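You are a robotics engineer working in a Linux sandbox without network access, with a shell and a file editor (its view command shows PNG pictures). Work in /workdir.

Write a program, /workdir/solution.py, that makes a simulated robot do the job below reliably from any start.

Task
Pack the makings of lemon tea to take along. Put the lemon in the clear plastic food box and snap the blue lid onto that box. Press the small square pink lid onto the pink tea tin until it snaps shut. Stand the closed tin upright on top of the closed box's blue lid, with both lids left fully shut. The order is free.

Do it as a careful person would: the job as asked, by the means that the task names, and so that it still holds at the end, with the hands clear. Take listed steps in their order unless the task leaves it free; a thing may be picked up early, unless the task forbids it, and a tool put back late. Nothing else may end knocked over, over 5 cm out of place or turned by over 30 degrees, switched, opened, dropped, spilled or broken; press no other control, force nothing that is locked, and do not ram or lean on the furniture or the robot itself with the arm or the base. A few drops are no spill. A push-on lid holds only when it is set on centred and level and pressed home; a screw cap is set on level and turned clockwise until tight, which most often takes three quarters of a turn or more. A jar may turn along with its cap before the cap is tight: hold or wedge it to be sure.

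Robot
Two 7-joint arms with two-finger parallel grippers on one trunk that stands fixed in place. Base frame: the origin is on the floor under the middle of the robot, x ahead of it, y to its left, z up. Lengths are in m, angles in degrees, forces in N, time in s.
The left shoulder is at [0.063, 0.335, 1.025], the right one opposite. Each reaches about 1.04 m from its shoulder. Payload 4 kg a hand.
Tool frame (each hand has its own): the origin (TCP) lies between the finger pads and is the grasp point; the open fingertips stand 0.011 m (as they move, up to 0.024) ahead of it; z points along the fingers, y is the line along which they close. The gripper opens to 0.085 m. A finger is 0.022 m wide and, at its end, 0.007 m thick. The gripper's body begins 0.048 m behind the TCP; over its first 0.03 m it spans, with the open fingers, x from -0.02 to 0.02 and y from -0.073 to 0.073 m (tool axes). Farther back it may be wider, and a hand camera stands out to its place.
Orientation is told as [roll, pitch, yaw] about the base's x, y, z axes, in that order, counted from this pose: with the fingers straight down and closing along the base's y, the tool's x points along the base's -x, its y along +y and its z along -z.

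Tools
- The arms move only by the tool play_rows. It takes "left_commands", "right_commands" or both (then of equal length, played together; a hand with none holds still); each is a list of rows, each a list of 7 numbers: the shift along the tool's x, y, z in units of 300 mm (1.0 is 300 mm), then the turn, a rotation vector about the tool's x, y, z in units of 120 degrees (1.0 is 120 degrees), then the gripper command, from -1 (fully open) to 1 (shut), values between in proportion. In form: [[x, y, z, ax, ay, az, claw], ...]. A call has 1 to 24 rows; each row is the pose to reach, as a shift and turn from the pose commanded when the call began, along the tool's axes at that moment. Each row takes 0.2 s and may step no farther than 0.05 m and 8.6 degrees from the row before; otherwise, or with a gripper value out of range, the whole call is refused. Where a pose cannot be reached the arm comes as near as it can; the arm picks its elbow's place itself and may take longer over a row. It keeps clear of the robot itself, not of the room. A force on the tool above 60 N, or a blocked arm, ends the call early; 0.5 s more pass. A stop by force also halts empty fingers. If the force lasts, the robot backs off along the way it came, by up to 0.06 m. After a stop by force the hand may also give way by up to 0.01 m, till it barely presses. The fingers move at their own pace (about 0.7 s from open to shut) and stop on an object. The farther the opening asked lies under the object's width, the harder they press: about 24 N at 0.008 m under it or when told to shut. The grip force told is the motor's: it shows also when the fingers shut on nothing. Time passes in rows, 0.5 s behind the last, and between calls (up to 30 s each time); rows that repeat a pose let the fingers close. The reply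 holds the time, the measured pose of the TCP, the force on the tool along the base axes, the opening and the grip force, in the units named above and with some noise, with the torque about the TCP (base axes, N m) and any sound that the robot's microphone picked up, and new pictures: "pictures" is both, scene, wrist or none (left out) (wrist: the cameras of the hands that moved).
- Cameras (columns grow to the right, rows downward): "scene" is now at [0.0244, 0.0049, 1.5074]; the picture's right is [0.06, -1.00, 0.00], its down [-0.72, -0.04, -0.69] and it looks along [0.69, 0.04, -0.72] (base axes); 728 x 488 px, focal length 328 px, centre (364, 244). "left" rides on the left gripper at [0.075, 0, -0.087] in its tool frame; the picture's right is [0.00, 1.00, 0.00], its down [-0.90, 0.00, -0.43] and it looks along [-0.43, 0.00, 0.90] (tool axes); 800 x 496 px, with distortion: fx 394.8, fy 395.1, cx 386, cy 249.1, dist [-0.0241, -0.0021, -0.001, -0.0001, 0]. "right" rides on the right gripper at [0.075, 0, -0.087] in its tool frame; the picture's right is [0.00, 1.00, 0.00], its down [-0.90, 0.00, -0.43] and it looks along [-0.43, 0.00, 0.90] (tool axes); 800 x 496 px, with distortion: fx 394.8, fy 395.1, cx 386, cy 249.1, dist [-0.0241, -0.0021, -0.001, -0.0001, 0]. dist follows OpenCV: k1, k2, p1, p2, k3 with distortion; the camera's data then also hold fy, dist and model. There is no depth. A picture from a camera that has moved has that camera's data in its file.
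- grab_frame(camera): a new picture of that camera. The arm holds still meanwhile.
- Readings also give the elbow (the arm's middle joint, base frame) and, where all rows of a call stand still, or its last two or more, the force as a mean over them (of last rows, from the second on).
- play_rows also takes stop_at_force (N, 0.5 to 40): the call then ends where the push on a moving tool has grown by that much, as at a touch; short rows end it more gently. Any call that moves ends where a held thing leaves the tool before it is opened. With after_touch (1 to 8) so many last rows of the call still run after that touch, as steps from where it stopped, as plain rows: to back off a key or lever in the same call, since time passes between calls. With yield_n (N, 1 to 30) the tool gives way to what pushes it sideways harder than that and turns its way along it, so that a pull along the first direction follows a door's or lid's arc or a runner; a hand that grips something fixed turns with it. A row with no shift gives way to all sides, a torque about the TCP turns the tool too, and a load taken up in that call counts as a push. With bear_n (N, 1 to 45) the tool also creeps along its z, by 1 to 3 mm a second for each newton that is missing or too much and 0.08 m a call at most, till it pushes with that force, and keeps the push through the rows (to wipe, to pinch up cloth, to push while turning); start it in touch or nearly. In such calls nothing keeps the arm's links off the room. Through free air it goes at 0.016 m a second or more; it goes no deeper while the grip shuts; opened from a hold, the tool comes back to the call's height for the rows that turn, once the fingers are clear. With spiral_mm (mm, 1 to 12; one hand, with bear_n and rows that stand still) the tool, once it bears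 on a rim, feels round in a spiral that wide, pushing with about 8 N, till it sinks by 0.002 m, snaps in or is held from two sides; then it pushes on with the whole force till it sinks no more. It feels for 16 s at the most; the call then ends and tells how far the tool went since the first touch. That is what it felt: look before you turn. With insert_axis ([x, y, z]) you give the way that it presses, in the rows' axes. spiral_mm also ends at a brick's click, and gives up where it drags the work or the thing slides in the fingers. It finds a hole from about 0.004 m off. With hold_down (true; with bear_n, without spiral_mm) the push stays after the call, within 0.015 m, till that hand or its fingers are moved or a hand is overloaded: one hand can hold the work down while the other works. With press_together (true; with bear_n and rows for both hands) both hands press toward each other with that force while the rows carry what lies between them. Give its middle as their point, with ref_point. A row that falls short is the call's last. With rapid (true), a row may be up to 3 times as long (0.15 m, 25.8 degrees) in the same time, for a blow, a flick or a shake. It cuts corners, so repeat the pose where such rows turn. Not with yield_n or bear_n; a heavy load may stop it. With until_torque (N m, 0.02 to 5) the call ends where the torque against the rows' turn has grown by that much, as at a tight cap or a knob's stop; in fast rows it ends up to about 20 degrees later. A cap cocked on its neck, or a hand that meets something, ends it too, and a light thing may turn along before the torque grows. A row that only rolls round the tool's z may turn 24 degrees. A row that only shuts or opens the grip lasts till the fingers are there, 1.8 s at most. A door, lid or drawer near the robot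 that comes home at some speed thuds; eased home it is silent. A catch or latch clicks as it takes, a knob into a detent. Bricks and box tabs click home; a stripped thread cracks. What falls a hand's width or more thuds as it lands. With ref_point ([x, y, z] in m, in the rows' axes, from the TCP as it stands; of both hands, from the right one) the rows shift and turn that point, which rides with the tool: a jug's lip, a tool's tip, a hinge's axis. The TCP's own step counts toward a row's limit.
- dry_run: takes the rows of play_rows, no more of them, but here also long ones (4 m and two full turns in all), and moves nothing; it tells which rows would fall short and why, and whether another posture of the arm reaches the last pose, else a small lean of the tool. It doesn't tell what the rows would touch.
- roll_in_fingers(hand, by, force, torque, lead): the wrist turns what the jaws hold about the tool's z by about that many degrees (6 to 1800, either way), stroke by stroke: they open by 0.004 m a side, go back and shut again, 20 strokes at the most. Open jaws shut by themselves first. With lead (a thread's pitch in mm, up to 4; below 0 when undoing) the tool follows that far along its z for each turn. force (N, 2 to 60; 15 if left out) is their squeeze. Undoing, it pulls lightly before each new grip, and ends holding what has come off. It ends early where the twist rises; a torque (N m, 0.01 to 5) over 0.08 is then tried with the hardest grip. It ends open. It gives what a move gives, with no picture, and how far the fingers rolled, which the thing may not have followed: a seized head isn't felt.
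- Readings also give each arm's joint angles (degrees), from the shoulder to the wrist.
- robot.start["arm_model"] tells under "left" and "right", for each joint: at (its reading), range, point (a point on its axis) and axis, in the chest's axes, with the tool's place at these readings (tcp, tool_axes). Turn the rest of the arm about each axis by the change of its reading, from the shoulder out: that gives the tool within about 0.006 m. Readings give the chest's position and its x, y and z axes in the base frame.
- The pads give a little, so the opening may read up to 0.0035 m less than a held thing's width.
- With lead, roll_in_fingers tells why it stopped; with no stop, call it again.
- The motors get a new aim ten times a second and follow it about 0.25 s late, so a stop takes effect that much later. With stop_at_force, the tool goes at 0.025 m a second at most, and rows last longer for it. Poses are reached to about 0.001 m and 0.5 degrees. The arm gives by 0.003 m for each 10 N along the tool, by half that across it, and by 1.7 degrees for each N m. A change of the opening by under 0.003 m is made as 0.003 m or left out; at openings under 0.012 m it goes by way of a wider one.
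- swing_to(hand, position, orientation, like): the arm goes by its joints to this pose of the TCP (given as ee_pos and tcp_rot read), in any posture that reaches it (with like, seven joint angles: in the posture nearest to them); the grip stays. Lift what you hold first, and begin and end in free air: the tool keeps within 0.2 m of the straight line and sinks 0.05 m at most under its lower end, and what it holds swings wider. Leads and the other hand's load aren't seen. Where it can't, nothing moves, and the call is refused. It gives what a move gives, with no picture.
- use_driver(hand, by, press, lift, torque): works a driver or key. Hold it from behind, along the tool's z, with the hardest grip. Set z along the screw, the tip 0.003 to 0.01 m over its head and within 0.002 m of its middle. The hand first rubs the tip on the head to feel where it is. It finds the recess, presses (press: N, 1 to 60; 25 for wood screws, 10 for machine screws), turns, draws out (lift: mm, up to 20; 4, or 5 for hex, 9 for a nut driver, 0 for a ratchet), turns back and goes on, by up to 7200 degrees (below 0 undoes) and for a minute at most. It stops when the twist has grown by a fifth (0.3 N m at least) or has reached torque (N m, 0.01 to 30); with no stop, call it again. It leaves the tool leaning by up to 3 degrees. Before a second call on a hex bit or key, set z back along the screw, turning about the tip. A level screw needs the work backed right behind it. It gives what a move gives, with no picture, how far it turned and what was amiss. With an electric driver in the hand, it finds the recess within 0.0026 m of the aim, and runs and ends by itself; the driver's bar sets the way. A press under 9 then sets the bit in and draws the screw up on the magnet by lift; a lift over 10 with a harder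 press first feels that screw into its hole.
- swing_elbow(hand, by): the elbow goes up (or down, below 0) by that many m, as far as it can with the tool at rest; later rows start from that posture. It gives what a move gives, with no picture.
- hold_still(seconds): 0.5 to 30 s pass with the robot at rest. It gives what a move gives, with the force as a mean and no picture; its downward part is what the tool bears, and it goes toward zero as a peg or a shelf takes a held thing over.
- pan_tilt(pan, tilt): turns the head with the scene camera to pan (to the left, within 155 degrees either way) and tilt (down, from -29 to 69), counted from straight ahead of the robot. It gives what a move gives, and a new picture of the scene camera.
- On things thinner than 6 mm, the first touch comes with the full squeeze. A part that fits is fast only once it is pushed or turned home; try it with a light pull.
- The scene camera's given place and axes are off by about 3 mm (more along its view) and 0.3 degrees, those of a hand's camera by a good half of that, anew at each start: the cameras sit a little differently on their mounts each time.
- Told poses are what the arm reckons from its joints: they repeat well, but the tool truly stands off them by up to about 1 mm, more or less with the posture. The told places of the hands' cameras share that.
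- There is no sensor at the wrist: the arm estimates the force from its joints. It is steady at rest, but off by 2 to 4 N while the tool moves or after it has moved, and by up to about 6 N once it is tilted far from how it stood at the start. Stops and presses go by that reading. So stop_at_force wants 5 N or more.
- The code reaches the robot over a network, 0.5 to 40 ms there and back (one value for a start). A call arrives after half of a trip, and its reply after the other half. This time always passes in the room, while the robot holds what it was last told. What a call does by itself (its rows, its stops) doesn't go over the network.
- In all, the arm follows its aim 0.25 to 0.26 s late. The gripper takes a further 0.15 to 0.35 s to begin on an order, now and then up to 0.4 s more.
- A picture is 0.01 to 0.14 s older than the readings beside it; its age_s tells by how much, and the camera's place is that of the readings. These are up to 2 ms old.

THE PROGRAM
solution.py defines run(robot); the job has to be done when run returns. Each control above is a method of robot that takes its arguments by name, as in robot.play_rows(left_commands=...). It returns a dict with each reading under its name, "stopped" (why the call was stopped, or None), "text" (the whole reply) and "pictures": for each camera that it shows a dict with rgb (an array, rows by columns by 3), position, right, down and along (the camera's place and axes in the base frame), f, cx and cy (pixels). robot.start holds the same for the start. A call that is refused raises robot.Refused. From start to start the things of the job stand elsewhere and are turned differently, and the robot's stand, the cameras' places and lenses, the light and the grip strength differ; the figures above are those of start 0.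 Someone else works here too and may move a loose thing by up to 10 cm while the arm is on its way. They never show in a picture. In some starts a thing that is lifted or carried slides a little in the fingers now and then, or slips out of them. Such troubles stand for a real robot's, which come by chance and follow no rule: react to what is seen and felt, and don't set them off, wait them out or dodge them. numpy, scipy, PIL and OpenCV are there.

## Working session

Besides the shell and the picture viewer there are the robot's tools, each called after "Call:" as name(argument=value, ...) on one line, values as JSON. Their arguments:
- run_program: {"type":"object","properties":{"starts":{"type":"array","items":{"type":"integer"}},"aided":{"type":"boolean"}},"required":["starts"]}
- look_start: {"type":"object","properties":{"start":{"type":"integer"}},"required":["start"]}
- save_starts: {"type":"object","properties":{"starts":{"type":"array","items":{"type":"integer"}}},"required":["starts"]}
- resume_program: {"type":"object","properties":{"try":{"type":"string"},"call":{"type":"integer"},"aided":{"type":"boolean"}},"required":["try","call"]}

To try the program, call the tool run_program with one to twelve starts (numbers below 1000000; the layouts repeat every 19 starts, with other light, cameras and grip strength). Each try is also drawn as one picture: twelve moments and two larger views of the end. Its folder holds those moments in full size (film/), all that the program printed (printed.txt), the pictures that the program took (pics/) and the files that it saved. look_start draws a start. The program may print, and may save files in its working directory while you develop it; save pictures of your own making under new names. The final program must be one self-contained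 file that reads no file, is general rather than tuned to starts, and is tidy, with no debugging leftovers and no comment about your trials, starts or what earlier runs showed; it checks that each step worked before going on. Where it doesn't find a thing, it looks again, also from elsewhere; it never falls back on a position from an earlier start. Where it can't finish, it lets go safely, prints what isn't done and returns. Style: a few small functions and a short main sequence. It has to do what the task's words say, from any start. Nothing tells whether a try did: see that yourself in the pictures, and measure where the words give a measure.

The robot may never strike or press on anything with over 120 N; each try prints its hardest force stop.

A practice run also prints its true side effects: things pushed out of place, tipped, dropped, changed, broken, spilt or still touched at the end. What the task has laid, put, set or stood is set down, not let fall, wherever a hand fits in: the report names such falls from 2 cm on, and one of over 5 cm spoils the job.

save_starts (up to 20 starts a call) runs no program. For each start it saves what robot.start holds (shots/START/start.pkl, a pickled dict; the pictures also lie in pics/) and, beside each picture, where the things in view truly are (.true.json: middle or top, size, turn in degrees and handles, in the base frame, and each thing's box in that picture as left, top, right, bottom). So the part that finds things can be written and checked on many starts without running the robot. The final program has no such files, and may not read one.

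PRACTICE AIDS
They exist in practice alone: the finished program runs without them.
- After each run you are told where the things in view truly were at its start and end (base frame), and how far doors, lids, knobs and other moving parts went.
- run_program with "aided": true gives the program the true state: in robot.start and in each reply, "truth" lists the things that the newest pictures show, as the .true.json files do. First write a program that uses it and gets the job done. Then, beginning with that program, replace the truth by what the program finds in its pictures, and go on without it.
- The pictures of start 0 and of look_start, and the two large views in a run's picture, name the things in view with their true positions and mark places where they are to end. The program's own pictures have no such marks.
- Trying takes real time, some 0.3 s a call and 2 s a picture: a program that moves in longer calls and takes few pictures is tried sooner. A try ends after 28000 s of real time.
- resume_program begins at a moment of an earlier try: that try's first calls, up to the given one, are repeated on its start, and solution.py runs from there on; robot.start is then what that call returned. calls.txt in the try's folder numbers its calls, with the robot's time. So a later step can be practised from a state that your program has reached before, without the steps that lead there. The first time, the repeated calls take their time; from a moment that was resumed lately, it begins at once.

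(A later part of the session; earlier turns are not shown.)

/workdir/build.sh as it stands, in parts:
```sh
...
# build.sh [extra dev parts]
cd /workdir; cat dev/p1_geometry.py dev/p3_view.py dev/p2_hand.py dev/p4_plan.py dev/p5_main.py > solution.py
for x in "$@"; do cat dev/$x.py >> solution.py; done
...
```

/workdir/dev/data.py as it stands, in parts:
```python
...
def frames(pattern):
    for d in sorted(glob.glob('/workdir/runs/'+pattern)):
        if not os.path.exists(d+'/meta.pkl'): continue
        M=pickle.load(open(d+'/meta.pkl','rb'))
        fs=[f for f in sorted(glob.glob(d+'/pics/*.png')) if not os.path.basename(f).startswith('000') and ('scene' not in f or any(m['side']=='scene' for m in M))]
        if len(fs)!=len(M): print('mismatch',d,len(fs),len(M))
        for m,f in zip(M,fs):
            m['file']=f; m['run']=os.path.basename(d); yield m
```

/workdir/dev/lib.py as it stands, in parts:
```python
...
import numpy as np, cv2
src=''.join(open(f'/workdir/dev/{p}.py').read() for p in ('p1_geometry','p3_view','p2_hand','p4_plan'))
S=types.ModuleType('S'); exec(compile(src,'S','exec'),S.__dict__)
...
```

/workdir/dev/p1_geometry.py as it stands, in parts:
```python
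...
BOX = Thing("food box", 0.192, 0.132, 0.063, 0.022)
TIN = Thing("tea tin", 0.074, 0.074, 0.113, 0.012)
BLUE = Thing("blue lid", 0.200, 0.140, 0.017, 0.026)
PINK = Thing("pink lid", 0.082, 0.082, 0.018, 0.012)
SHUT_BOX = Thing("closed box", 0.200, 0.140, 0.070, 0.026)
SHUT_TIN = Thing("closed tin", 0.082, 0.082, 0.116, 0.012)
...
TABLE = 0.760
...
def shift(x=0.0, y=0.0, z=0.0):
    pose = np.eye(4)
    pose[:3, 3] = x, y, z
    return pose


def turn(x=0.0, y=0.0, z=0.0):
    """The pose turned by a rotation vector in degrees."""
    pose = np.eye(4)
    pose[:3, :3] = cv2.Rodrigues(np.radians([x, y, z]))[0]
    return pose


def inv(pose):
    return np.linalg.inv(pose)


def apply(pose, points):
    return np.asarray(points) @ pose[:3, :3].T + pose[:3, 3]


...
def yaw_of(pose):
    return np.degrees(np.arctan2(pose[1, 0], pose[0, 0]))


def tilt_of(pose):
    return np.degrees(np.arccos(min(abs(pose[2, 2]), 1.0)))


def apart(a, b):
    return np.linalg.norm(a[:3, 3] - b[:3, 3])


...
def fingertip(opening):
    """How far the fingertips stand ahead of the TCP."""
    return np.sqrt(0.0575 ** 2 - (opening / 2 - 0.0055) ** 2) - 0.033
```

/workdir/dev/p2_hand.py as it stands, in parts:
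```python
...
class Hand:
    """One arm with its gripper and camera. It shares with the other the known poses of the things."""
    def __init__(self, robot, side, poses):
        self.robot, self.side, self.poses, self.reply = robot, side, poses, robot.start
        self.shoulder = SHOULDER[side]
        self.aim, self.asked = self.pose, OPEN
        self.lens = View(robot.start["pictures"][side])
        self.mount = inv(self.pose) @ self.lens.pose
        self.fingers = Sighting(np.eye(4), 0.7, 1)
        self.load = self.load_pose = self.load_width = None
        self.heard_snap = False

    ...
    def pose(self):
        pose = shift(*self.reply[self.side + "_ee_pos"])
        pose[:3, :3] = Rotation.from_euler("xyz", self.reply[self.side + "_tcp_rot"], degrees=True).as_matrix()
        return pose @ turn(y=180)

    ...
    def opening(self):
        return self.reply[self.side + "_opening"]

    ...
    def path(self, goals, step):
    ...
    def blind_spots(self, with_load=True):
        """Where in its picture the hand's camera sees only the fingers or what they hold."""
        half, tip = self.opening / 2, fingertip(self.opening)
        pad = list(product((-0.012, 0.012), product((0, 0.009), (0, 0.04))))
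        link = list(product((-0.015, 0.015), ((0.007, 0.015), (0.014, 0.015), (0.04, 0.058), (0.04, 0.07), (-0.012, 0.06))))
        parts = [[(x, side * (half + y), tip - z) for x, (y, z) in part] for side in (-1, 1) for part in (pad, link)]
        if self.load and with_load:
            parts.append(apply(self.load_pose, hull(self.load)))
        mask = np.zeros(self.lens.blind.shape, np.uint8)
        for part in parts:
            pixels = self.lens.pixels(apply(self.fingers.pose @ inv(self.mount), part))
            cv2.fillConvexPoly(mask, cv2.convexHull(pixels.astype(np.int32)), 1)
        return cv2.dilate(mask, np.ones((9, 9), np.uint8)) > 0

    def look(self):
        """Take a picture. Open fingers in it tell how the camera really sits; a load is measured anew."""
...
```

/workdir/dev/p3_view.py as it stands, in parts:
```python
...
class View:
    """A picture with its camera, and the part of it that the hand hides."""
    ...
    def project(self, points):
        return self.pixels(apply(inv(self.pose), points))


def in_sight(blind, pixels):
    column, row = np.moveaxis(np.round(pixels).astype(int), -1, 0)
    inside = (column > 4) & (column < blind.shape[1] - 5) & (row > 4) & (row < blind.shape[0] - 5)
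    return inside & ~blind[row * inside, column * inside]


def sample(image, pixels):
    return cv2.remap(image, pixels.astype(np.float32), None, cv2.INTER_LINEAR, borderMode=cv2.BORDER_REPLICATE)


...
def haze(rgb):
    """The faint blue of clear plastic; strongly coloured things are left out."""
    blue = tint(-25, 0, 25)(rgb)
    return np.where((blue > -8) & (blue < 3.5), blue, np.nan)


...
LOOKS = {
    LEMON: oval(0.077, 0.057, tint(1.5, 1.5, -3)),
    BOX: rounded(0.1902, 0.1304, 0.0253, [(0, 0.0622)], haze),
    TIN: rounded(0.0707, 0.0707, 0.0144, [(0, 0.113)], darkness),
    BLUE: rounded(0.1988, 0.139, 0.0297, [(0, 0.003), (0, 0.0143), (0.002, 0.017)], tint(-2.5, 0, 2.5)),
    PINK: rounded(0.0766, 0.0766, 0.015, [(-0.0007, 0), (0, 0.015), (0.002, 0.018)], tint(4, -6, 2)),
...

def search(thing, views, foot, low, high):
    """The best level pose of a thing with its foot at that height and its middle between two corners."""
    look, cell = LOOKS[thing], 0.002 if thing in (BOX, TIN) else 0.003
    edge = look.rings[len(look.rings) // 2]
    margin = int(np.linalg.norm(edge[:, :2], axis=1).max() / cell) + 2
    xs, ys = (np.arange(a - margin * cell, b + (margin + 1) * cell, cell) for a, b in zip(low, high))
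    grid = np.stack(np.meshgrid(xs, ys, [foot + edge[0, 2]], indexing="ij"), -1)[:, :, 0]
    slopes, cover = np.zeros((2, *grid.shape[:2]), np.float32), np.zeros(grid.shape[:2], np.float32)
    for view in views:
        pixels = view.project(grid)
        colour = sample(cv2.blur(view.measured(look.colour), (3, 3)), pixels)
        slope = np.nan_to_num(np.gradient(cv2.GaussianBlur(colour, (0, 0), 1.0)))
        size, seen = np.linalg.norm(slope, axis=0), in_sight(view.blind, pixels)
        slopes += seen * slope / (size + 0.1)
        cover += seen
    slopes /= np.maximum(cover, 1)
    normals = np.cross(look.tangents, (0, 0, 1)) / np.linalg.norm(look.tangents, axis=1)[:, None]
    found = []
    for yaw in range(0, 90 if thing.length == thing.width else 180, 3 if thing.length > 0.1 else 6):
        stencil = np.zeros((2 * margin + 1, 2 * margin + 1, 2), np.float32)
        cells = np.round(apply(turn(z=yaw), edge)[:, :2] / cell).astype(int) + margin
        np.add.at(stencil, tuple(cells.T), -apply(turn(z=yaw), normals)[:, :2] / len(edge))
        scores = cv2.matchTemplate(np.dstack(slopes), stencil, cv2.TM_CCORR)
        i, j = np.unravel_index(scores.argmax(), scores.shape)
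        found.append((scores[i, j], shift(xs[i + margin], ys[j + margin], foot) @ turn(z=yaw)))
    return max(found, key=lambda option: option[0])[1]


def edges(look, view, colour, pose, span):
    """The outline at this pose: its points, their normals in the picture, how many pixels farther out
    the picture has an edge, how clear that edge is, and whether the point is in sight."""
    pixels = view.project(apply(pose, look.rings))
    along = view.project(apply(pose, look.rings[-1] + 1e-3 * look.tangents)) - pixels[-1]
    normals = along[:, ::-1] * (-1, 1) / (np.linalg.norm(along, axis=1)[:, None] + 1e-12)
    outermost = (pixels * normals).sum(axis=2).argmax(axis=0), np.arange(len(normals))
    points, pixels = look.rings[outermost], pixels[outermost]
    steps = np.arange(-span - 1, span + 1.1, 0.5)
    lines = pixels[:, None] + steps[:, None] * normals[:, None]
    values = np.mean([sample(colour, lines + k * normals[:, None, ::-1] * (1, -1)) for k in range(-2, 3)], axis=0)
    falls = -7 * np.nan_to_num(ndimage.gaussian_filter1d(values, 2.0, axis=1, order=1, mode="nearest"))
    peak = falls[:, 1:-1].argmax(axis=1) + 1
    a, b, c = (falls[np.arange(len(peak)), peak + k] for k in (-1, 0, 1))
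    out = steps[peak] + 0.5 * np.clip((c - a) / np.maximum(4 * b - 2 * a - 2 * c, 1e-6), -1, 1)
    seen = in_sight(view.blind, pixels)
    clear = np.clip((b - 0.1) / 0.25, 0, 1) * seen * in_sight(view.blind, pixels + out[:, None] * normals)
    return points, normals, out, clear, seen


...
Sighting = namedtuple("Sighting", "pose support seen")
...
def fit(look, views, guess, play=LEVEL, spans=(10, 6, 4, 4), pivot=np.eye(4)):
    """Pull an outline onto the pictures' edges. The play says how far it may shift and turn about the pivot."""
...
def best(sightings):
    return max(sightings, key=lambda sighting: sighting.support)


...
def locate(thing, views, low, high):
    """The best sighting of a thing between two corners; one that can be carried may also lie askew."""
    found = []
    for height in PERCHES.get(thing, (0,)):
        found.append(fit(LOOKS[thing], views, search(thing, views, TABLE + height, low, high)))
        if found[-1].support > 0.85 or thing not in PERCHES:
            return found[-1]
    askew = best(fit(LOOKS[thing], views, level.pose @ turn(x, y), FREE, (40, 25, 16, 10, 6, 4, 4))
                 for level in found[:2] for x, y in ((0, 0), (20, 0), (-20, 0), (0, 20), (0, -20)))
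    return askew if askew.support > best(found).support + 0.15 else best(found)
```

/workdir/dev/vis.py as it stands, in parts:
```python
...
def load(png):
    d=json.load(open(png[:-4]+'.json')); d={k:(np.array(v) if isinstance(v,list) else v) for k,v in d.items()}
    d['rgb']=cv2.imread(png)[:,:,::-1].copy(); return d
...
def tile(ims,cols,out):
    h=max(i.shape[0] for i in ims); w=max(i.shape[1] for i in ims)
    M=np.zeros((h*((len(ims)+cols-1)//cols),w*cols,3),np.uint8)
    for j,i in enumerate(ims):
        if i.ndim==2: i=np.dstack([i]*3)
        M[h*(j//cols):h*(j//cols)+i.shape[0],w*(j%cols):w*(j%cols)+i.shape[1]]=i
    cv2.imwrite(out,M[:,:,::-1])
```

```bash
cd /workdir && grep -v "^  [0-9]" runs/010_start7/log.txt | cut -c1-140; grep -v "^  [0-9]" runs/010_start0/log.txt | cut -c1-140 | grep -v LOCATE | tail -42
```

```text
      TRUE lemon [0.812, 0.35, 0.788] -105.0 0 [0.76, 0.817]
      TRUE food box [0.677, -0.073, 0.791] -71.0 0 [0.76, 0.823]
      TRUE tea tin [0.825, 0.074, 0.816] -7.0 0 [0.76, 0.873]
      TRUE blue lid [0.72, -0.3, 0.768] -90.0 0 [0.76, 0.777]
      TRUE pink lid [0.7, 0.3, 0.769] -90.0 0 [0.76, 0.778]
FINGERS left 0.96 [-0.6  1.9 -1.1]
FINGERS right 1.0 [-0.  -0.9 -1.4]
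LOCATE tea tin [0.8252, 0.0752, 0.76] yaw 83.3 tilt 0.0 1.00/1.00 (0.48s)
LOCATE pink lid [0.701, 0.3015, 0.76] yaw 0.1 tilt 0.0 0.99/1.00 (0.19s)
LOCATE food box [0.8501, -0.5573, 0.76] yaw -0.0 tilt 0.0 0.32/0.54 (1.22s)
LOCATE blue lid [0.721, -0.2991, 0.76] yaw 90.0 tilt 0.0 1.00/1.00 (0.68s)
LOCATE lemon [0.8114, 0.3484, 0.76] yaw 80.3 tilt 0.0 0.97/1.00 (0.32s)
FINGERS left 0.85 [-0.6  1.9 -1.1]
LOCATE food box [0.9079, -0.6166, 0.76] yaw -0.2 tilt 0.0 0.44/1.00 (1.09s)
FINGERS left 0.83 [-0.6  1.9 -1.1]
LOCATE food box [0.6772, -0.0753, 0.76] yaw 109.5 tilt 0.0 0.69/0.69 (1.14s)
CHOOSE_GRIP pink lid left [0.702, 0.3015, 0.7772] yaw 0.1 tilt 25.0 (0.01s)
FINGERS left 1.0 [-0.5  1.9 -1. ]
TRACK tea tin True 1.00/1.00 [0.8253, 0.075, 0.76] yaw 83.4 tilt 0.0 d [ 0.1 -0.2  0. ]
TRACK pink lid True 0.93/1.00 [0.6998, 0.3008, 0.76] yaw -0.1 tilt 0.0 d [-1.2 -0.7  0. ]
IS_SEATED pink lid False [0.2101, 0.1505, -0.099] yaw -83.5 tilt 0.0 (0.00s)
CHOOSE_GRIP pink lid left [0.7008, 0.3008, 0.7772] yaw -0.1 tilt 25.0 (0.01s)
TRACK pink lid True 1.00/1.00 [0.6997, 0.3009, 0.76] yaw 0.1 tilt 0.0 d [-0.1  0.1  0. ]
LOOKOUT [-0.06  0.06  0.  ] [0.79166667] (0.09s)
      TRUE pink lid [0.765, 0.134, 0.903] -97.0 0 [0.894, 0.913]
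HELD pink lid 0.56/0.57 [ 0.  -0.3  0. ] [-0.   1.  -0.2] [0.7647, 0.1343, 0.8946] yaw -6.6 tilt 0.8
TRACK tea tin True 0.75/0.82 [0.8249, 0.075, 0.76] yaw 83.3 tilt 0.0 d [-0.4 -0.   0. ]
      TRUE pink lid [0.826, 0.074, 0.904] -97.0 1 [0.894, 0.913]
      TRUE pink lid [0.821, 0.082, 0.903] -97.0 11 [0.883, 0.922]
HELD pink lid 0.58/0.58 [ 0.1 -0.   0. ] [ 0.   0.3 -0.2] [0.8216, 0.0806, 0.8939] yaw -6.5 tilt 9.6
      TRUE tea tin [0.827, 0.073, 0.816] -7.0 0 [0.76, 0.873]
      TRUE pink lid [0.827, 0.073, 0.877] -97.0 2 [0.867, 0.887]
      TRUE tea tin [0.826, 0.073, 0.816] -7.0 0 [0.76, 0.873]
      TRUE pink lid [0.827, 0.073, 0.869] -97.0 1 [0.859, 0.879]
HELD pink lid 0.58/0.58 [-0.  0.  0.] [0.  0.1 0.1] [0.8264, 0.0737, 0.8604] yaw -6.7 tilt 0.1
IS_SEATED pink lid True [-0.0011, -0.0015, 0.0014] yaw -90.0 tilt 0.1 (0.00s)
      TRUE pink lid [0.826, 0.074, 0.868] -97.0 0 [0.859, 0.877]
TRACK pink lid True 0.99/1.00 [0.8269, 0.0742, 0.8604] yaw -6.6 tilt 0.1 d [0.4 0.6 0. ]
IS_SEATED pink lid True [-0.0005, -0.0018, 0.0014] yaw -89.9 tilt 0.1 (0.00s)
      TRUE pink lid [0.827, 0.073, 0.868] -97.0 0 [0.859, 0.877]
      TRUE tea tin [0.827, 0.073, 0.816] -7.0 0 [0.76, 0.873]
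      TRUE pink lid [0.827, 0.073, 0.867] -97.0 0 [0.858, 0.876]
      TRUE tea tin [0.826, 0.073, 0.816] -7.0 0 [0.76, 0.873]
      TRUE pink lid [0.826, 0.073, 0.867] -97.0 0 [0.858, 0.876]
LOCATE closed tin [0.8276, 0.0746, 0.76] yaw -6.6 tilt 0.0 1.00/1.00 (0.18s)
LOCATE food box [0.8493, -0.5572, 0.76] yaw -0.4 tilt 0.0 0.28/0.53 (1.14s)
LOCATE blue lid [0.7209, -0.299, 0.76] yaw 89.9 tilt 0.0 1.00/1.00 (0.65s)
LOCATE lemon [0.8111, 0.3477, 0.76] yaw 81.7 tilt 0.0 0.97/1.00 (0.30s)
LOCATE food box [0.9078, -0.6166, 0.76] yaw -0.1 tilt 0.0 0.42/1.00 (1.08s)
LOCATE food box [0.6764, -0.0757, 0.76] yaw 109.6 tilt 0.0 0.69/0.69 (1.11s)
CHOOSE_GRIP lemon left [0.8097, 0.347, 0.7943] yaw 83.3 tilt 14.4 (0.07s)
TRACK lemon True 0.93/1.00 [0.8111, 0.3473, 0.76] yaw 73.7 tilt 0.0 d [ 0.1 -0.4  0. ]
IS_SEATED lemon False [0.3535, -0.2685, -0.004] yaw -35.9 tilt 0.0 (0.00s)
CHOOSE_GRIP lemon left [0.8097, 0.3468, 0.7943] yaw 75.4 tilt 14.4 (0.06s)
LOCATE lemon [0.8105, 0.3466, 0.76] yaw 73.6 tilt 0.0 0.72/1.00 (0.05s)
TRACK lemon True 0.75/1.00 [0.8105, 0.3466, 0.76] yaw 73.6 tilt 0.0 d [-0.6 -0.6  0. ]
      TRUE lemon [0.811, 0.35, 0.788] -105.0 0 [0.76, 0.817]
      TRUE lemon [0.68, -0.076, 0.873] 171.0 0 [0.844, 0.901]
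LOCATE food box [0.6776, -0.0723, 0.76] yaw 109.0 tilt 0.0 0.51/0.62 (0.25s)
TRACK food box True 0.51/0.62 [0.6776, -0.0723, 0.76] yaw 109.0 tilt 0.0 d [1.1 3.4 0. ]
      TRUE lemon [0.681, -0.073, 0.815] 171.0 0 [0.786, 0.843]
      TRUE lemon [0.682, -0.073, 0.792] 171.0 0 [0.764, 0.821]
      TRUE lemon [0.681, -0.073, 0.792] 171.0 0 [0.764, 0.821]
TRACK lemon True 0.90/1.00 [0.6776, -0.0711, 0.764] yaw -10.4 tilt 0.4 d [-0.7  1.8 -0. ]
IS_SEATED lemon True [0.0011, -0.0004, 0.0] yaw -119.3 tilt 0.4 (0.00s)
LOCATE closed tin [0.8274, 0.0747, 0.76] yaw -6.5 tilt 0.0 1.00/1.00 (0.18s)
LOCATE food box [0.8489, -0.5569, 0.76] yaw 0.0 tilt 0.0 0.27/0.53 (1.05s)
LOCATE blue lid [0.7209, -0.2988, 0.76] yaw 90.0 tilt 0.0 1.00/1.00 (0.57s)
LOCATE lemon [0.6781, -0.0711, 0.76] yaw 172.3 tilt 0.0 0.99/1.00 (0.27s)
LOCATE food box [0.9082, -0.6166, 0.76] yaw -0.2 tilt 0.0 0.44/1.00 (1.10s)
LOCATE food box [0.675, -0.6349, 0.76] yaw 89.8 tilt 0.0 0.44/1.00 (1.14s)
CHOOSE_GRIP blue lid right [0.7746, -0.1568, 0.7985] yaw -0.1 tilt 15.0 (0.01s)
TRACK blue lid True 0.57/0.59 [0.7698, -0.2506, 0.76] yaw 89.9 tilt 0.0 d [-0.4  0.2  0. ]
LOOKOUT [ 0.06 -0.12  0.  ] [0.66666667] (0.08s)
      TRUE blue lid [0.796, -0.085, 0.854] -44.0 0 [0.845, 0.863]
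HELD blue lid 0.28/0.32 [-0.4  1.  -3.4] [-0.1 -2.1  0.1] [0.7961, -0.0842, 0.8422] yaw 136.2 tilt 2.2
TRACK food box True 0.42/0.64 [0.7376, 0.0356, 0.76] yaw 136.5 tilt 0.0 d [0.  0.8 0. ]
      TRUE blue lid [0.736, 0.035, 0.857] -44.0 2 [0.845, 0.87]
      TRUE blue lid [0.73, 0.034, 0.856] -44.0 6 [0.834, 0.877]
HELD blue lid 0.30/0.38 [ 0.2  0.4 -1.8] [-0.9 -1.   0.2] [0.7313, 0.0346, 0.8423] yaw 136.6 tilt 5.1
      TRUE lemon [0.744, 0.029, 0.792] 24.0 25 [0.747, 0.837]
      TRUE food box [0.74, 0.034, 0.791] 136.0 0 [0.76, 0.823]
      TRUE blue lid [0.74, 0.035, 0.831] -44.0 3 [0.816, 0.845]
      TRUE lemon [0.744, 0.028, 0.792] 24.0 25 [0.747, 0.837]
      TRUE blue lid [0.739, 0.035, 0.827] -44.0 4 [0.812, 0.841]
HELD blue lid 0.31/0.38 [0.3 0.2 0.3] [-0.5  0.2  0. ] [0.7393, 0.036, 0.8126] yaw 136.7 tilt 0.7
IS_SEATED blue lid True [-0.0006, -0.0018, -0.0014] yaw 0.3 tilt 0.7 (0.00s)
      TRUE lemon [0.745, 0.027, 0.792] 24.0 25 [0.747, 0.837]
      TRUE food box [0.741, 0.033, 0.791] 136.0 0 [0.76, 0.823]
      TRUE blue lid [0.742, 0.033, 0.823] -44.0 0 [0.814, 0.831]
      TRUE blue lid [0.742, 0.033, 0.823] -43.0 0 [0.814, 0.831]
TRACK blue lid True 0.74/0.98 [0.742, 0.0321, 0.814] yaw 136.5 tilt 0.0 d [ 2.8 -3.8  1.4]
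IS_SEATED blue lid True [-0.0053, -0.0009, 0.0] yaw 0.1 tilt 0.0 (0.00s)
      TRUE blue lid [0.742, 0.033, 0.822] -43.0 0 [0.814, 0.831]
      TRUE food box [0.742, 0.033, 0.791] 136.0 0 [0.76, 0.823]
      TRUE lemon [0.746, 0.027, 0.792] 24.0 25 [0.747, 0.837]
      TRUE blue lid [0.742, 0.033, 0.821] -43.0 0 [0.813, 0.83]
CHOOSE_GRIP closed tin left [0.6689, 0.2418, 0.8653] yaw -32.6 tilt 20.0 (0.04s)
TRACK closed tin True 0.92/1.00 [0.6667, 0.2408, 0.76] yaw 57.1 tilt 0.0 d [-1.1 -1.7  0. ]
IS_SEATED closed tin False [0.1978, -0.0984, -0.066] yaw -79.4 tilt 0.0 (0.00s)
CHOOSE_GRIP closed tin left [0.6677, 0.2401, 0.8653] yaw -32.9 tilt 20.0 (0.03s)
TRACK closed tin True 0.97/1.00 [0.6665, 0.2409, 0.76] yaw 57.1 tilt 0.0 d [-0.3  0.1  0. ]
      TRUE tea tin [0.744, 0.034, 0.908] 62.0 0 [0.852, 0.965]
      TRUE pink lid [0.744, 0.034, 0.959] -118.0 0 [0.95, 0.968]
HELD closed tin 0.47/0.51 [-0.4  0.4 -0.5] [ 0.3  0.1 -0.1] [0.7431, 0.0336, 0.8514] yaw 61.4 tilt 0.1
TRACK closed box True 0.36/0.36 [0.7413, 0.0332, 0.76] yaw 136.4 tilt 0.0 d [-1.4 -0.2  0. ]
      TRUE tea tin [0.743, 0.034, 0.904] 62.0 0 [0.848, 0.961]
      TRUE pink lid [0.743, 0.034, 0.955] -118.0 0 [0.946, 0.964]
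      TRUE tea tin [0.744, 0.034, 0.883] 62.0 0 [0.826, 0.939]
      TRUE pink lid [0.744, 0.034, 0.933] -118.0 0 [0.924, 0.942]
      TRUE tea tin [0.744, 0.034, 0.882] 62.0 0 [0.826, 0.939]
TRACK closed tin True 0.85/1.00 [0.7433, 0.0328, 0.8254] yaw 61.6 tilt 0.1 d [ 0.4 -0.4 -0. ]
IS_SEATED closed tin True [-0.0013, -0.0006, -0.0006] yaw -74.9 tilt 0.1 (0.00s)
```

View /workdir/runs/010_start0/film.png

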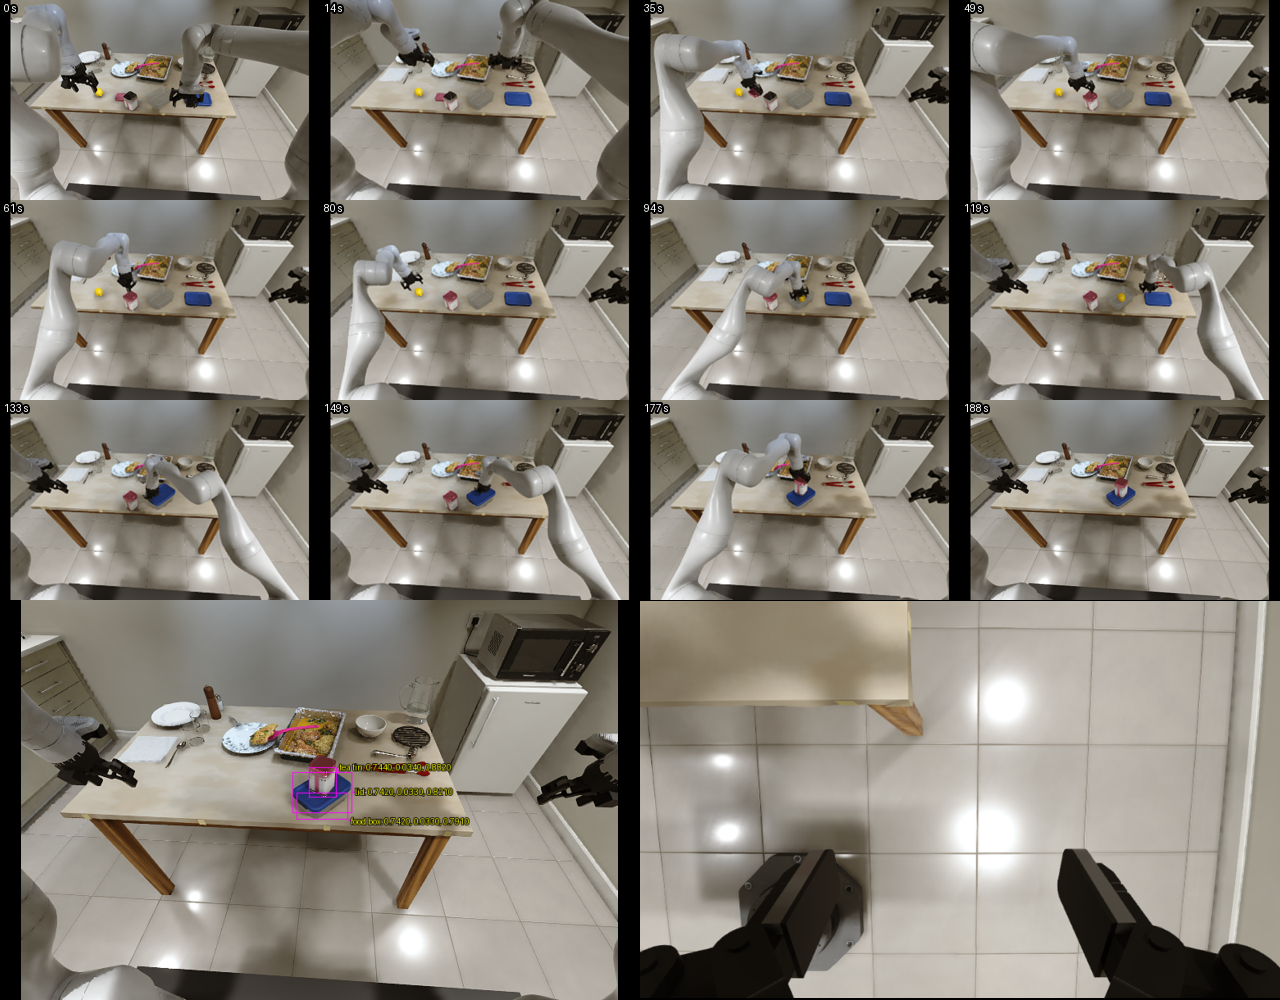

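```bash
cd /workdir && cat > dev/lib2.py <<'EOF'
import sys,types,pickle,os,gzip,glob,time
import numpy as np, cv2
src=''.join(open(f'/workdir/dev/{p}.py').read() for p in ('p1_geometry','p3_view','p2_hand','p4_plan','p5_main'))
S=types.ModuleType('S'); exec(compile(src,'S','exec'),S.__dict__)
globals().update({k:v for k,v in S.__dict__.items() if not k.startswith('__')})
from dev.vis import load,tile
BYNAME={t.name:t for t in vars(S).values() if isinstance(t,Thing)}
np.set_printoptions(precision=2,suppress=True,linewidth=200)
def metas(run):
    d='/workdir/runs/'+os.path.basename(run); M=pickle.load(gzip.open(d+'/meta.pkl.gz'))
    for m in M: m['file']=f"{d}/pics/{m['n']+1:03d}_{m['side']}.png"; m['run']=os.path.basename(run)
    fs=[f for f in sorted(glob.glob(d+'/pics/*.png')) if not os.path.basename(f).startswith('000') and 'scene' not in f]
    if len(fs)==len(M):
        for m,f in zip(M,fs): m['file']=f
    return M
def allmetas(pat): return [m for d in sorted(glob.glob('/workdir/runs/'+pat)) if os.path.exists(d+'/meta.pkl.gz') for m in metas(d)]
def fakehand(m,v):
    h=Hand.__new__(Hand); h.side=m['side']; h.reply={h.side+'_opening':m['opening']}; h.lens=v; h.mount=inv(m['tool'])@v.pose
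    h.fingers=Sighting(np.eye(4),1,1); h.load=BYNAME.get(m['load']); h.load_pose=m['load_pose']; return h
def V(m,with_load=True):
    v=View(load(m['file'])); v.pose=m['cam']@m.get('E',np.eye(4)); v.blind=fakehand(m,v).blind_spots(with_load); return v
def old(): return pickle.load(open('/workdir/pics/ds_00789.pkl','rb'))
def tagged(R,*tags): return [m for ms in R.values() for m in ms if m['tag'] in tags]
def tpose(m,t):
    t={SHUT_BOX:BOX,SHUT_TIN:TIN}.get(t,t)
    c,yaw,tilt,ft=m['truth'][t.name]; z=c[2]-t.height/2
    if abs(z-0.76)<0.0012: z=0.76
    return shift(c[0],c[1],z)@turn(z=yaw)
def draw(v,look,pose,size=500,gain=1.0,m=25):
    pts,n,out,st,seen=edges(look,v,look.colour(v.rgb),pose,3); pts,out,st=pts[seen],out[seen],st[seen]; uv=v.project(apply(pose,pts))
    if len(uv)==0: return np.zeros((10,10,3),np.uint8)
    lo=np.maximum(uv.min(0)-m,0).astype(int); hi=(uv.max(0)+m).astype(int)
    im=np.clip(v.rgb*gain,0,255).astype(np.uint8); im[v.blind&(np.indices(v.blind.shape).sum(0)%8==0)]=(0,0,255)
    im=im[lo[1]:hi[1],lo[0]:hi[0]]; sc=size/max(im.shape[:2]); im=cv2.resize(im,None,fx=sc,fy=sc,interpolation=cv2.INTER_CUBIC)
    for u,o,s in zip(uv,out,st): cv2.circle(im,tuple(((u-lo+.5)*sc).astype(int).tolist()),1,(0,255,0) if abs(o)<2 and s>.5 else (255,0,0),-1)
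    return im
def err(t,p,q,tool=None):
    d=p[:3,3]-q[:3,3]
    if tool is not None: d=turn(z=-yaw_of(tool))[:3,:3]@d
    s=90 if t.length==t.width else 180
    return np.r_[d*1000,(yaw_of(p)-yaw_of(q)+s/2)%s-s/2,tilt_of(p)]
EOF
cat > t.py <<'EOF'
from dev.lib2 import *
M=metas('010_start7'); ims=[]
for m in M[:2]:
    v=V(m); ims.append(draw(v,LOOKS[BOX],tpose(m,BOX),800,m=800)); print(fit(LOOKS[BOX],[v],tpose(m,BOX))[1:])
for m in M[:2]:
    c=haze(V(m).rgb); print(np.nanmedian(c)); ims.append(np.nan_to_num(np.clip((c-np.nanmedian(c))*70+128,0,255)).astype(np.uint8))
for m in [m for m in metas('010_start0') if m['load']=='blue lid'][:1]:
    v=V(m,False); ims.append(draw(v,LOOKS[BLUE],m['tool']@m['load_pose'],800,m=800,gain=1.5)); ims.append(np.clip(LOOKS[BLUE].colour(v.rgb)*150+60,0,255).astype(np.uint8))
tile(ims,2,'pics/v1.png')
EOF
python t.py
```

```text
(np.float64(0.7016603462398052), np.float64(0.85))
(np.float64(0.98125), np.float64(1.0))
-2.1860986
-2.3655913
```

View /workdir/pics/v1.png

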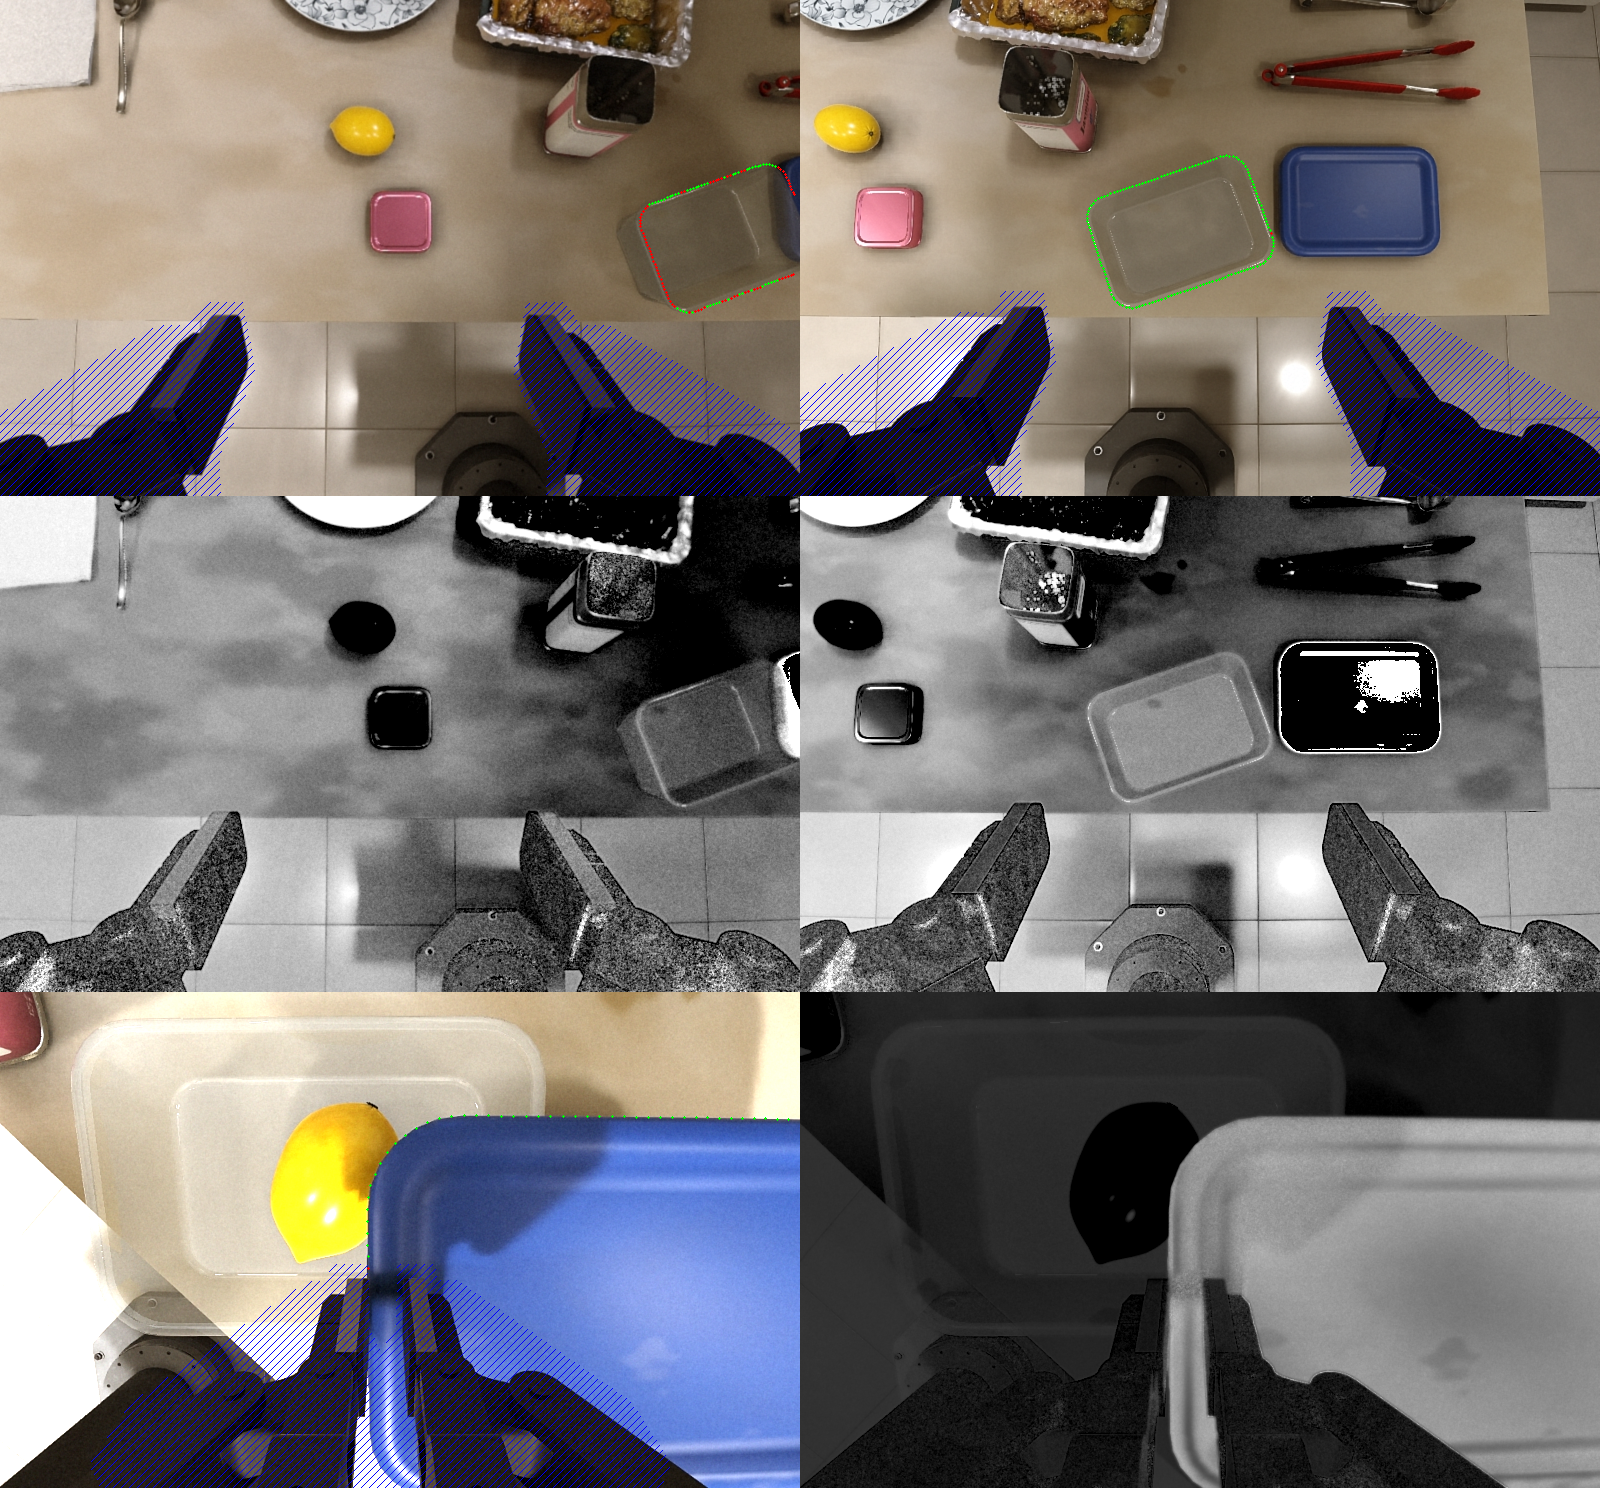

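```bash
cd /workdir && python - <<'EOF'
s=open('dev/p3_view.py').read()
i=s.index("def search("); j=s.index("def edges(")
s=s[:i]+'''def slope_map(colour, views, grid):
    """The way in which a measure of colour grows over a level grid, each place seen from the nearest camera."""
    slopes, nearest = np.zeros((*grid.shape[:2], 2), np.float32), np.full(grid.shape[:2], np.inf)
    for view in views:
        pixels = view.project(grid)
        values = cv2.GaussianBlur(sample(cv2.blur(view.measured(colour), (3, 3)), pixels), (0, 0), 1.0)
        distance = np.where(in_sight(view.blind, pixels), np.linalg.norm(grid - view.pose[:3, 3], axis=2), np.inf)
        slopes[distance < nearest] = np.nan_to_num(np.dstack(np.gradient(values)))[distance < nearest]
        nearest = np.minimum(nearest, distance)
    return slopes / np.sqrt((slopes ** 2).sum(axis=2, keepdims=True) + SAT ** 2)


SAT = 0.06


def search(thing, views, foot, low, high):
    """The three likeliest level poses of a thing with its foot at that height and its middle between two corners."""
    look, cell = LOOKS[thing], 0.002 if thing in (BOX, TIN) else 0.003
    edge = look.rings[len(look.rings) // 2]
    normals = np.cross(look.tangents, (0, 0, 1)) / np.linalg.norm(look.tangents, axis=1)[:, None]
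    margin = int(np.linalg.norm(edge[:, :2], axis=1).max() / cell) + 2
    xs, ys = (np.arange(a - margin * cell, b + (margin + 1) * cell, cell) for a, b in zip(low, high))
    slopes = slope_map(look.colour, views, np.dstack(np.meshgrid(xs, ys, foot + edge[0, 2], indexing="ij")))
    yaws, scores = range(0, 90 if thing.length == thing.width else 180, 3 if thing.length > 0.1 else 6), []
    for yaw in yaws:
        stencil = np.zeros((2 * margin + 1, 2 * margin + 1, 2), np.float32)
        cells = np.round(apply(turn(z=yaw), edge)[:, :2] / cell).astype(int) + margin
        np.add.at(stencil, tuple(cells.T), -apply(turn(z=yaw), normals)[:, :2] / len(edge))
        scores.append(cv2.matchTemplate(slopes, stencil, cv2.TM_CCORR))
    score = np.max(scores, axis=0)
    peaks = sorted(zip(*np.nonzero(score == ndimage.maximum_filter(score, 21))), key=lambda at: -score[at])
    global LAST; LAST = [score[at] for at in peaks[:3]]
    return [shift(xs[i + margin], ys[j + margin], foot) @ turn(z=yaws[np.argmax([s[i, j] for s in scores])])
            for i, j in peaks[:3]]


'''+s[j:]
s=s.replace("found.append(fit(LOOKS[thing], views, search(thing, views, TABLE + height, low, high)))","found.append(best(fit(LOOKS[thing], views, pose) for pose in search(thing, views, TABLE + height, low, high)))")
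open('dev/p3_view.py','w').write(s)
s=open('dev/p2_hand.py').read()
s=s.replace("(0.04, 0.058), (0.04, 0.07), (-0.012, 0.06)","(0.052, 0.064), (0.052, 0.07), (0, 0.06)")
open('dev/p2_hand.py','w').write(s)
EOF
cat > t.py <<'EOF'
from dev.lib2 import *
R=old(); sets=[ms[:2] for ms in R.values()]+[metas('010_start7')[:2],metas('010_start0')[:2]]
sets=[([V(m) for m in ms],ms[1]) for ms in sets[2::2]+sets[-2:-1]]
for sat in (0.03,0.06,0.12):
    S.SAT=sat
    for t in (BOX,TIN,PINK):
        X=[]
        for vs,m in sets:
            ps=search(t,vs,TABLE,(0.55,-0.65),(1.05,0.8)); ok=[apart(p,tpose(m,t))<0.01 for p in ps]
            X.append([max([s for s,o in zip(S.LAST,ok) if o]+[0]),max(s for s,o in zip(S.LAST,ok) if not o)])
        X=np.array(X); print(sat,t.name,'true',X[:,0].min(),X[:,0].mean(),'false',X[:,1].max(),'margin',(X[:,0]-X[:,1]).min(),X[-1])
EOF
python t.py
```

```text
0.03 food box true 0.0 0.5242050932003901 false 0.6046961545944214 margin -0.531635046005249 [0.   0.49]
0.03 tea tin true 0.0 0.8866261885716364 false 0.8581875562667847 margin -0.8301496505737305 [0.94 0.86]
0.03 pink lid true 0.9855709 0.9884694 false 0.6435181 margin 0.34684175 [0.99 0.59]
0.06 food box true 0.0 0.5286943087211022 false 0.5296084880828857 margin -0.43470048904418945 [0.   0.43]
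0.06 tea tin true 0.0 0.8613889400775616 false 0.7115997076034546 margin -0.6645874977111816 [0.9 0.7]
0.06 pink lid true 0.95692927 0.96484375 false 0.5555964 margin 0.40837598 [0.96 0.56]
0.12 food box true 0.0 0.46608223823400646 false 0.47252243757247925 margin -0.3513033390045166 [0.   0.34]
0.12 tea tin true 0.534155 0.8332813 false 0.50966895 margin 0.06704718 [0.81 0.47]
0.12 pink lid true 0.86313903 0.88585055 false 0.5118182 margin 0.3703274 [0.88 0.51]
```

```bash
cd /workdir && sed -i 's/cv2.blur(view.measured(colour), (3, 3))/cv2.GaussianBlur(view.measured(colour), (3, 3), 0)/' dev/p3_view.py && sed -i 's/(0.03,0.06,0.12)/(0.06,0.12,0.2)/; s/margin.,(X\[:,0\]-X\[:,1\]).min(),X\[-1\]/margin'"'"',(X[:,0]-X[:,1]).min(),sets[(X[:,0]-X[:,1]).argmin()][1]["run"]/' t.py && python t.py
```

```text
0.06 food box true 0.50911325 0.8523952 false 0.56111 margin 0.03080231 008_start1
0.06 tea tin true 0.0 0.8621164835416354 false 0.7122544646263123 margin -0.6666489243507385 009_start13
0.06 pink lid true 0.9576231 0.96503776 false 0.5529542 margin 0.41138244 010_start7
0.12 food box true 0.41021132 0.7443387 false 0.4743613 margin -0.012805611 008_start1
0.12 tea tin true 0.5345535 0.83482933 false 0.5105212 margin 0.06652346 009_start13
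0.12 pink lid true 0.8640497 0.88644636 false 0.51100415 margin 0.37224287 010_start7
0.2 food box true 0.0 0.5870677461990943 false 0.4510626792907715 margin -0.4064311385154724 008_start1
0.2 tea tin true 0.49152783 0.7331862 false 0.3611949 margin 0.15482065 009_start13
0.2 pink lid true 0.7211864 0.7591337 false 0.46838668 margin 0.27257156 010_start0
```

```bash
cd /workdir && python - <<'EOF'
s=open('dev/p3_view.py').read()
s=s.replace("SAT ** 2)\n\n\nSAT = 0.06\n","0.01)\n").replace("    global LAST; LAST = [score[at] for at in peaks[:3]]\n","")
open('dev/p3_view.py','w').write(s)
EOF
cat > t.py <<'EOF'
from dev.lib2 import *
R=old(); D={BLUE:[],PINK:[]}
for r,ms in R.items():
    for m in ms:
        if m['tag'].startswith('carry'): lp=m['load_pose']
        t=BYNAME.get(m['load'])
        if t in D and m['tag'].split()[0] in ('carry','over','tilted','seated') and m['tag'] not in ('carry blue lid','over blue lid'): D[t].append((m,lp))
for r in ('010_start0','010_start7'):
    prev=None
    for m in metas(r):
        if m['load']!=prev: lp=m['load_pose']
        prev=m['load']; m['tag']='new'
        if BYNAME.get(prev) in D: D[BYNAME[prev]].append((m,lp))
P={BLUE:[(0.005,0.0005,0.001,3,3,1),(0.002,0.0003,0.0003,1,1,0.3),(0.002,0.0005,0.0002,.5,.5,0.5),(0.002,0.0005,0.0001,.3,.3,0.5)],PINK:[(0.005,0.001,0.005,1,3,1),(0.003,0.0005,0.003,.2,1,.3),(0.003,0.0005,0.003,.1,.5,.3)]}
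for t in D:
    X=[]
    for m,lp in D[t]:
        v=V(m,False); g=m['tool']@lp; row=[]
        piv=inv(lp)@shift(z=fingertip(m['opening'])-0.003); piv=shift(*piv[:3,3])@turn(z=yaw_of(piv))
        c,yaw,tilt,ft=m['truth'][t.name]
        for play in [(0,)*6]+P[t]:
            f=fit(LOOKS[t],[v],g,play,(30,16,8,5,3,3),piv)
            d=apply(f.pose,(0,0,t.height/2))-c; d=turn(z=-yaw_of(m['tool']))[:3,:3]@d
            row.append(np.r_[d*1000,(yaw_of(f.pose)-yaw+45)%90-45,tilt_of(f.pose)-tilt,f.support/f.seen])
        X.append(row); row=np.array(row)
        if np.abs(row[:,2]).max()>2.5 or np.abs(row[:,4]).max()>2.9: print(m['run'],m['tag'][:6],'z',row[:,2].round(1),'tilt',row[:,4].round(1))
    X=np.array(X); print(t.name,len(X),'rms\n',np.sqrt((X**2).mean(0)),X[:,:,5].min(0))
EOF
python t.py
```

```text
007_start2 carry  z [0.9 0.4 1.7 1.6 1.3] tilt [-2.9 -0.1 -2.3 -2.4 -2.6]
008_start2 carry  z [ 4.  -0.5 -0.4  4.   4. ] tilt [-3.9 -0.1 -0.1 -3.9 -3.9]
008_start2 over f z [ 3.9 -0.6 -0.4  3.9  3.9] tilt [-3.9 -0.3 -0.3 -3.9 -3.9]
008_start2 seated z [ 2.5 -0.3 -0.2 -0.1  2.5] tilt [-1.8  0.2  0.2  0.1 -1.8]
008_start8 carry  z [6.3 0.5 0.8 6.2 6.3] tilt [-3.9  0.7  0.7 -3.8 -3.9]
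008_start8 over f z [6.9 0.8 1.3 6.9 6.9] tilt [-3.8  0.9  0.9 -3.7 -3.8]
008_start8 seated z [5.  0.  0.4 1.3 4.9] tilt [-2.6  0.6  0.5 -0.3 -2.6]
009_start12 tilted z [ 2.7 -0.1 -0.1  0.1  2.7] tilt [ 1.1 -0.2 -0.2  0.1  1.1]
blue lid 76 rms
 [[0.41 0.49 1.55 0.31 1.17 0.79]
 [0.38 0.36 0.49 0.26 0.42 0.98]
 [0.39 0.38 0.56 0.29 0.54 0.96]
 [0.43 0.42 1.35 0.27 1.02 0.96]
 [0.43 0.4  1.55 0.27 1.15 0.93]] [0.09 0.88 0.71 0.51 0.51]
008_start2 seated z [3.5 0.3 0.3 0.3] tilt [-0.2 -0.4 -0.3 -0.2]
008_start5 seated z [ 3.5 -0.3 -0.2 -0.2] tilt [0.6 0.3 0.4 0.5]
008_start7 seated z [2.9 0.3 0.4 0.5] tilt [-0.2  0.4 -0.1 -0.2]
009_start18 seated z [ 0.8 -0.3 -0.2 -0.2] tilt [0.1 5.6 0.1 0.1]
009_start7 carry  z [ 3.7 -0.4 -0.5 -0.6] tilt [-2.8 -1.3 -2.3 -2.6]
009_start7 over t z [4.5 0.6 0.5 0.4] tilt [-2.9 -2.  -2.6 -3. ]
009_start7 tilted z [4.1 0.2 0.1 0.1] tilt [-2.4 -1.4 -2.1 -2.3]
009_start7 seated z [4.5 0.6 0.5 0.4] tilt [-1.8 -1.2 -1.8 -1.9]
009_start8 over t z [ 7.9  0.5  0.2 -0. ] tilt [-0.6  0.3 -0.4 -0.9]
009_start8 tilted z [ 7.3  0.1 -0.  -0.2] tilt [-1.6 -0.4 -1.  -1.4]
009_start8 seated z [ 7.5 -0.1 -0.4 -0.7] tilt [-0.4  0.5 -0.2 -0.6]
pink lid 72 rms
 [[0.51 0.58 2.03 0.3  0.68 0.64]
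 [0.64 0.52 0.54 0.31 1.01 0.94]
 [0.57 0.5  0.5  0.29 0.66 0.93]
 [0.58 0.5  0.53 0.29 0.68 0.93]] [0.   0.79 0.76 0.76]
```

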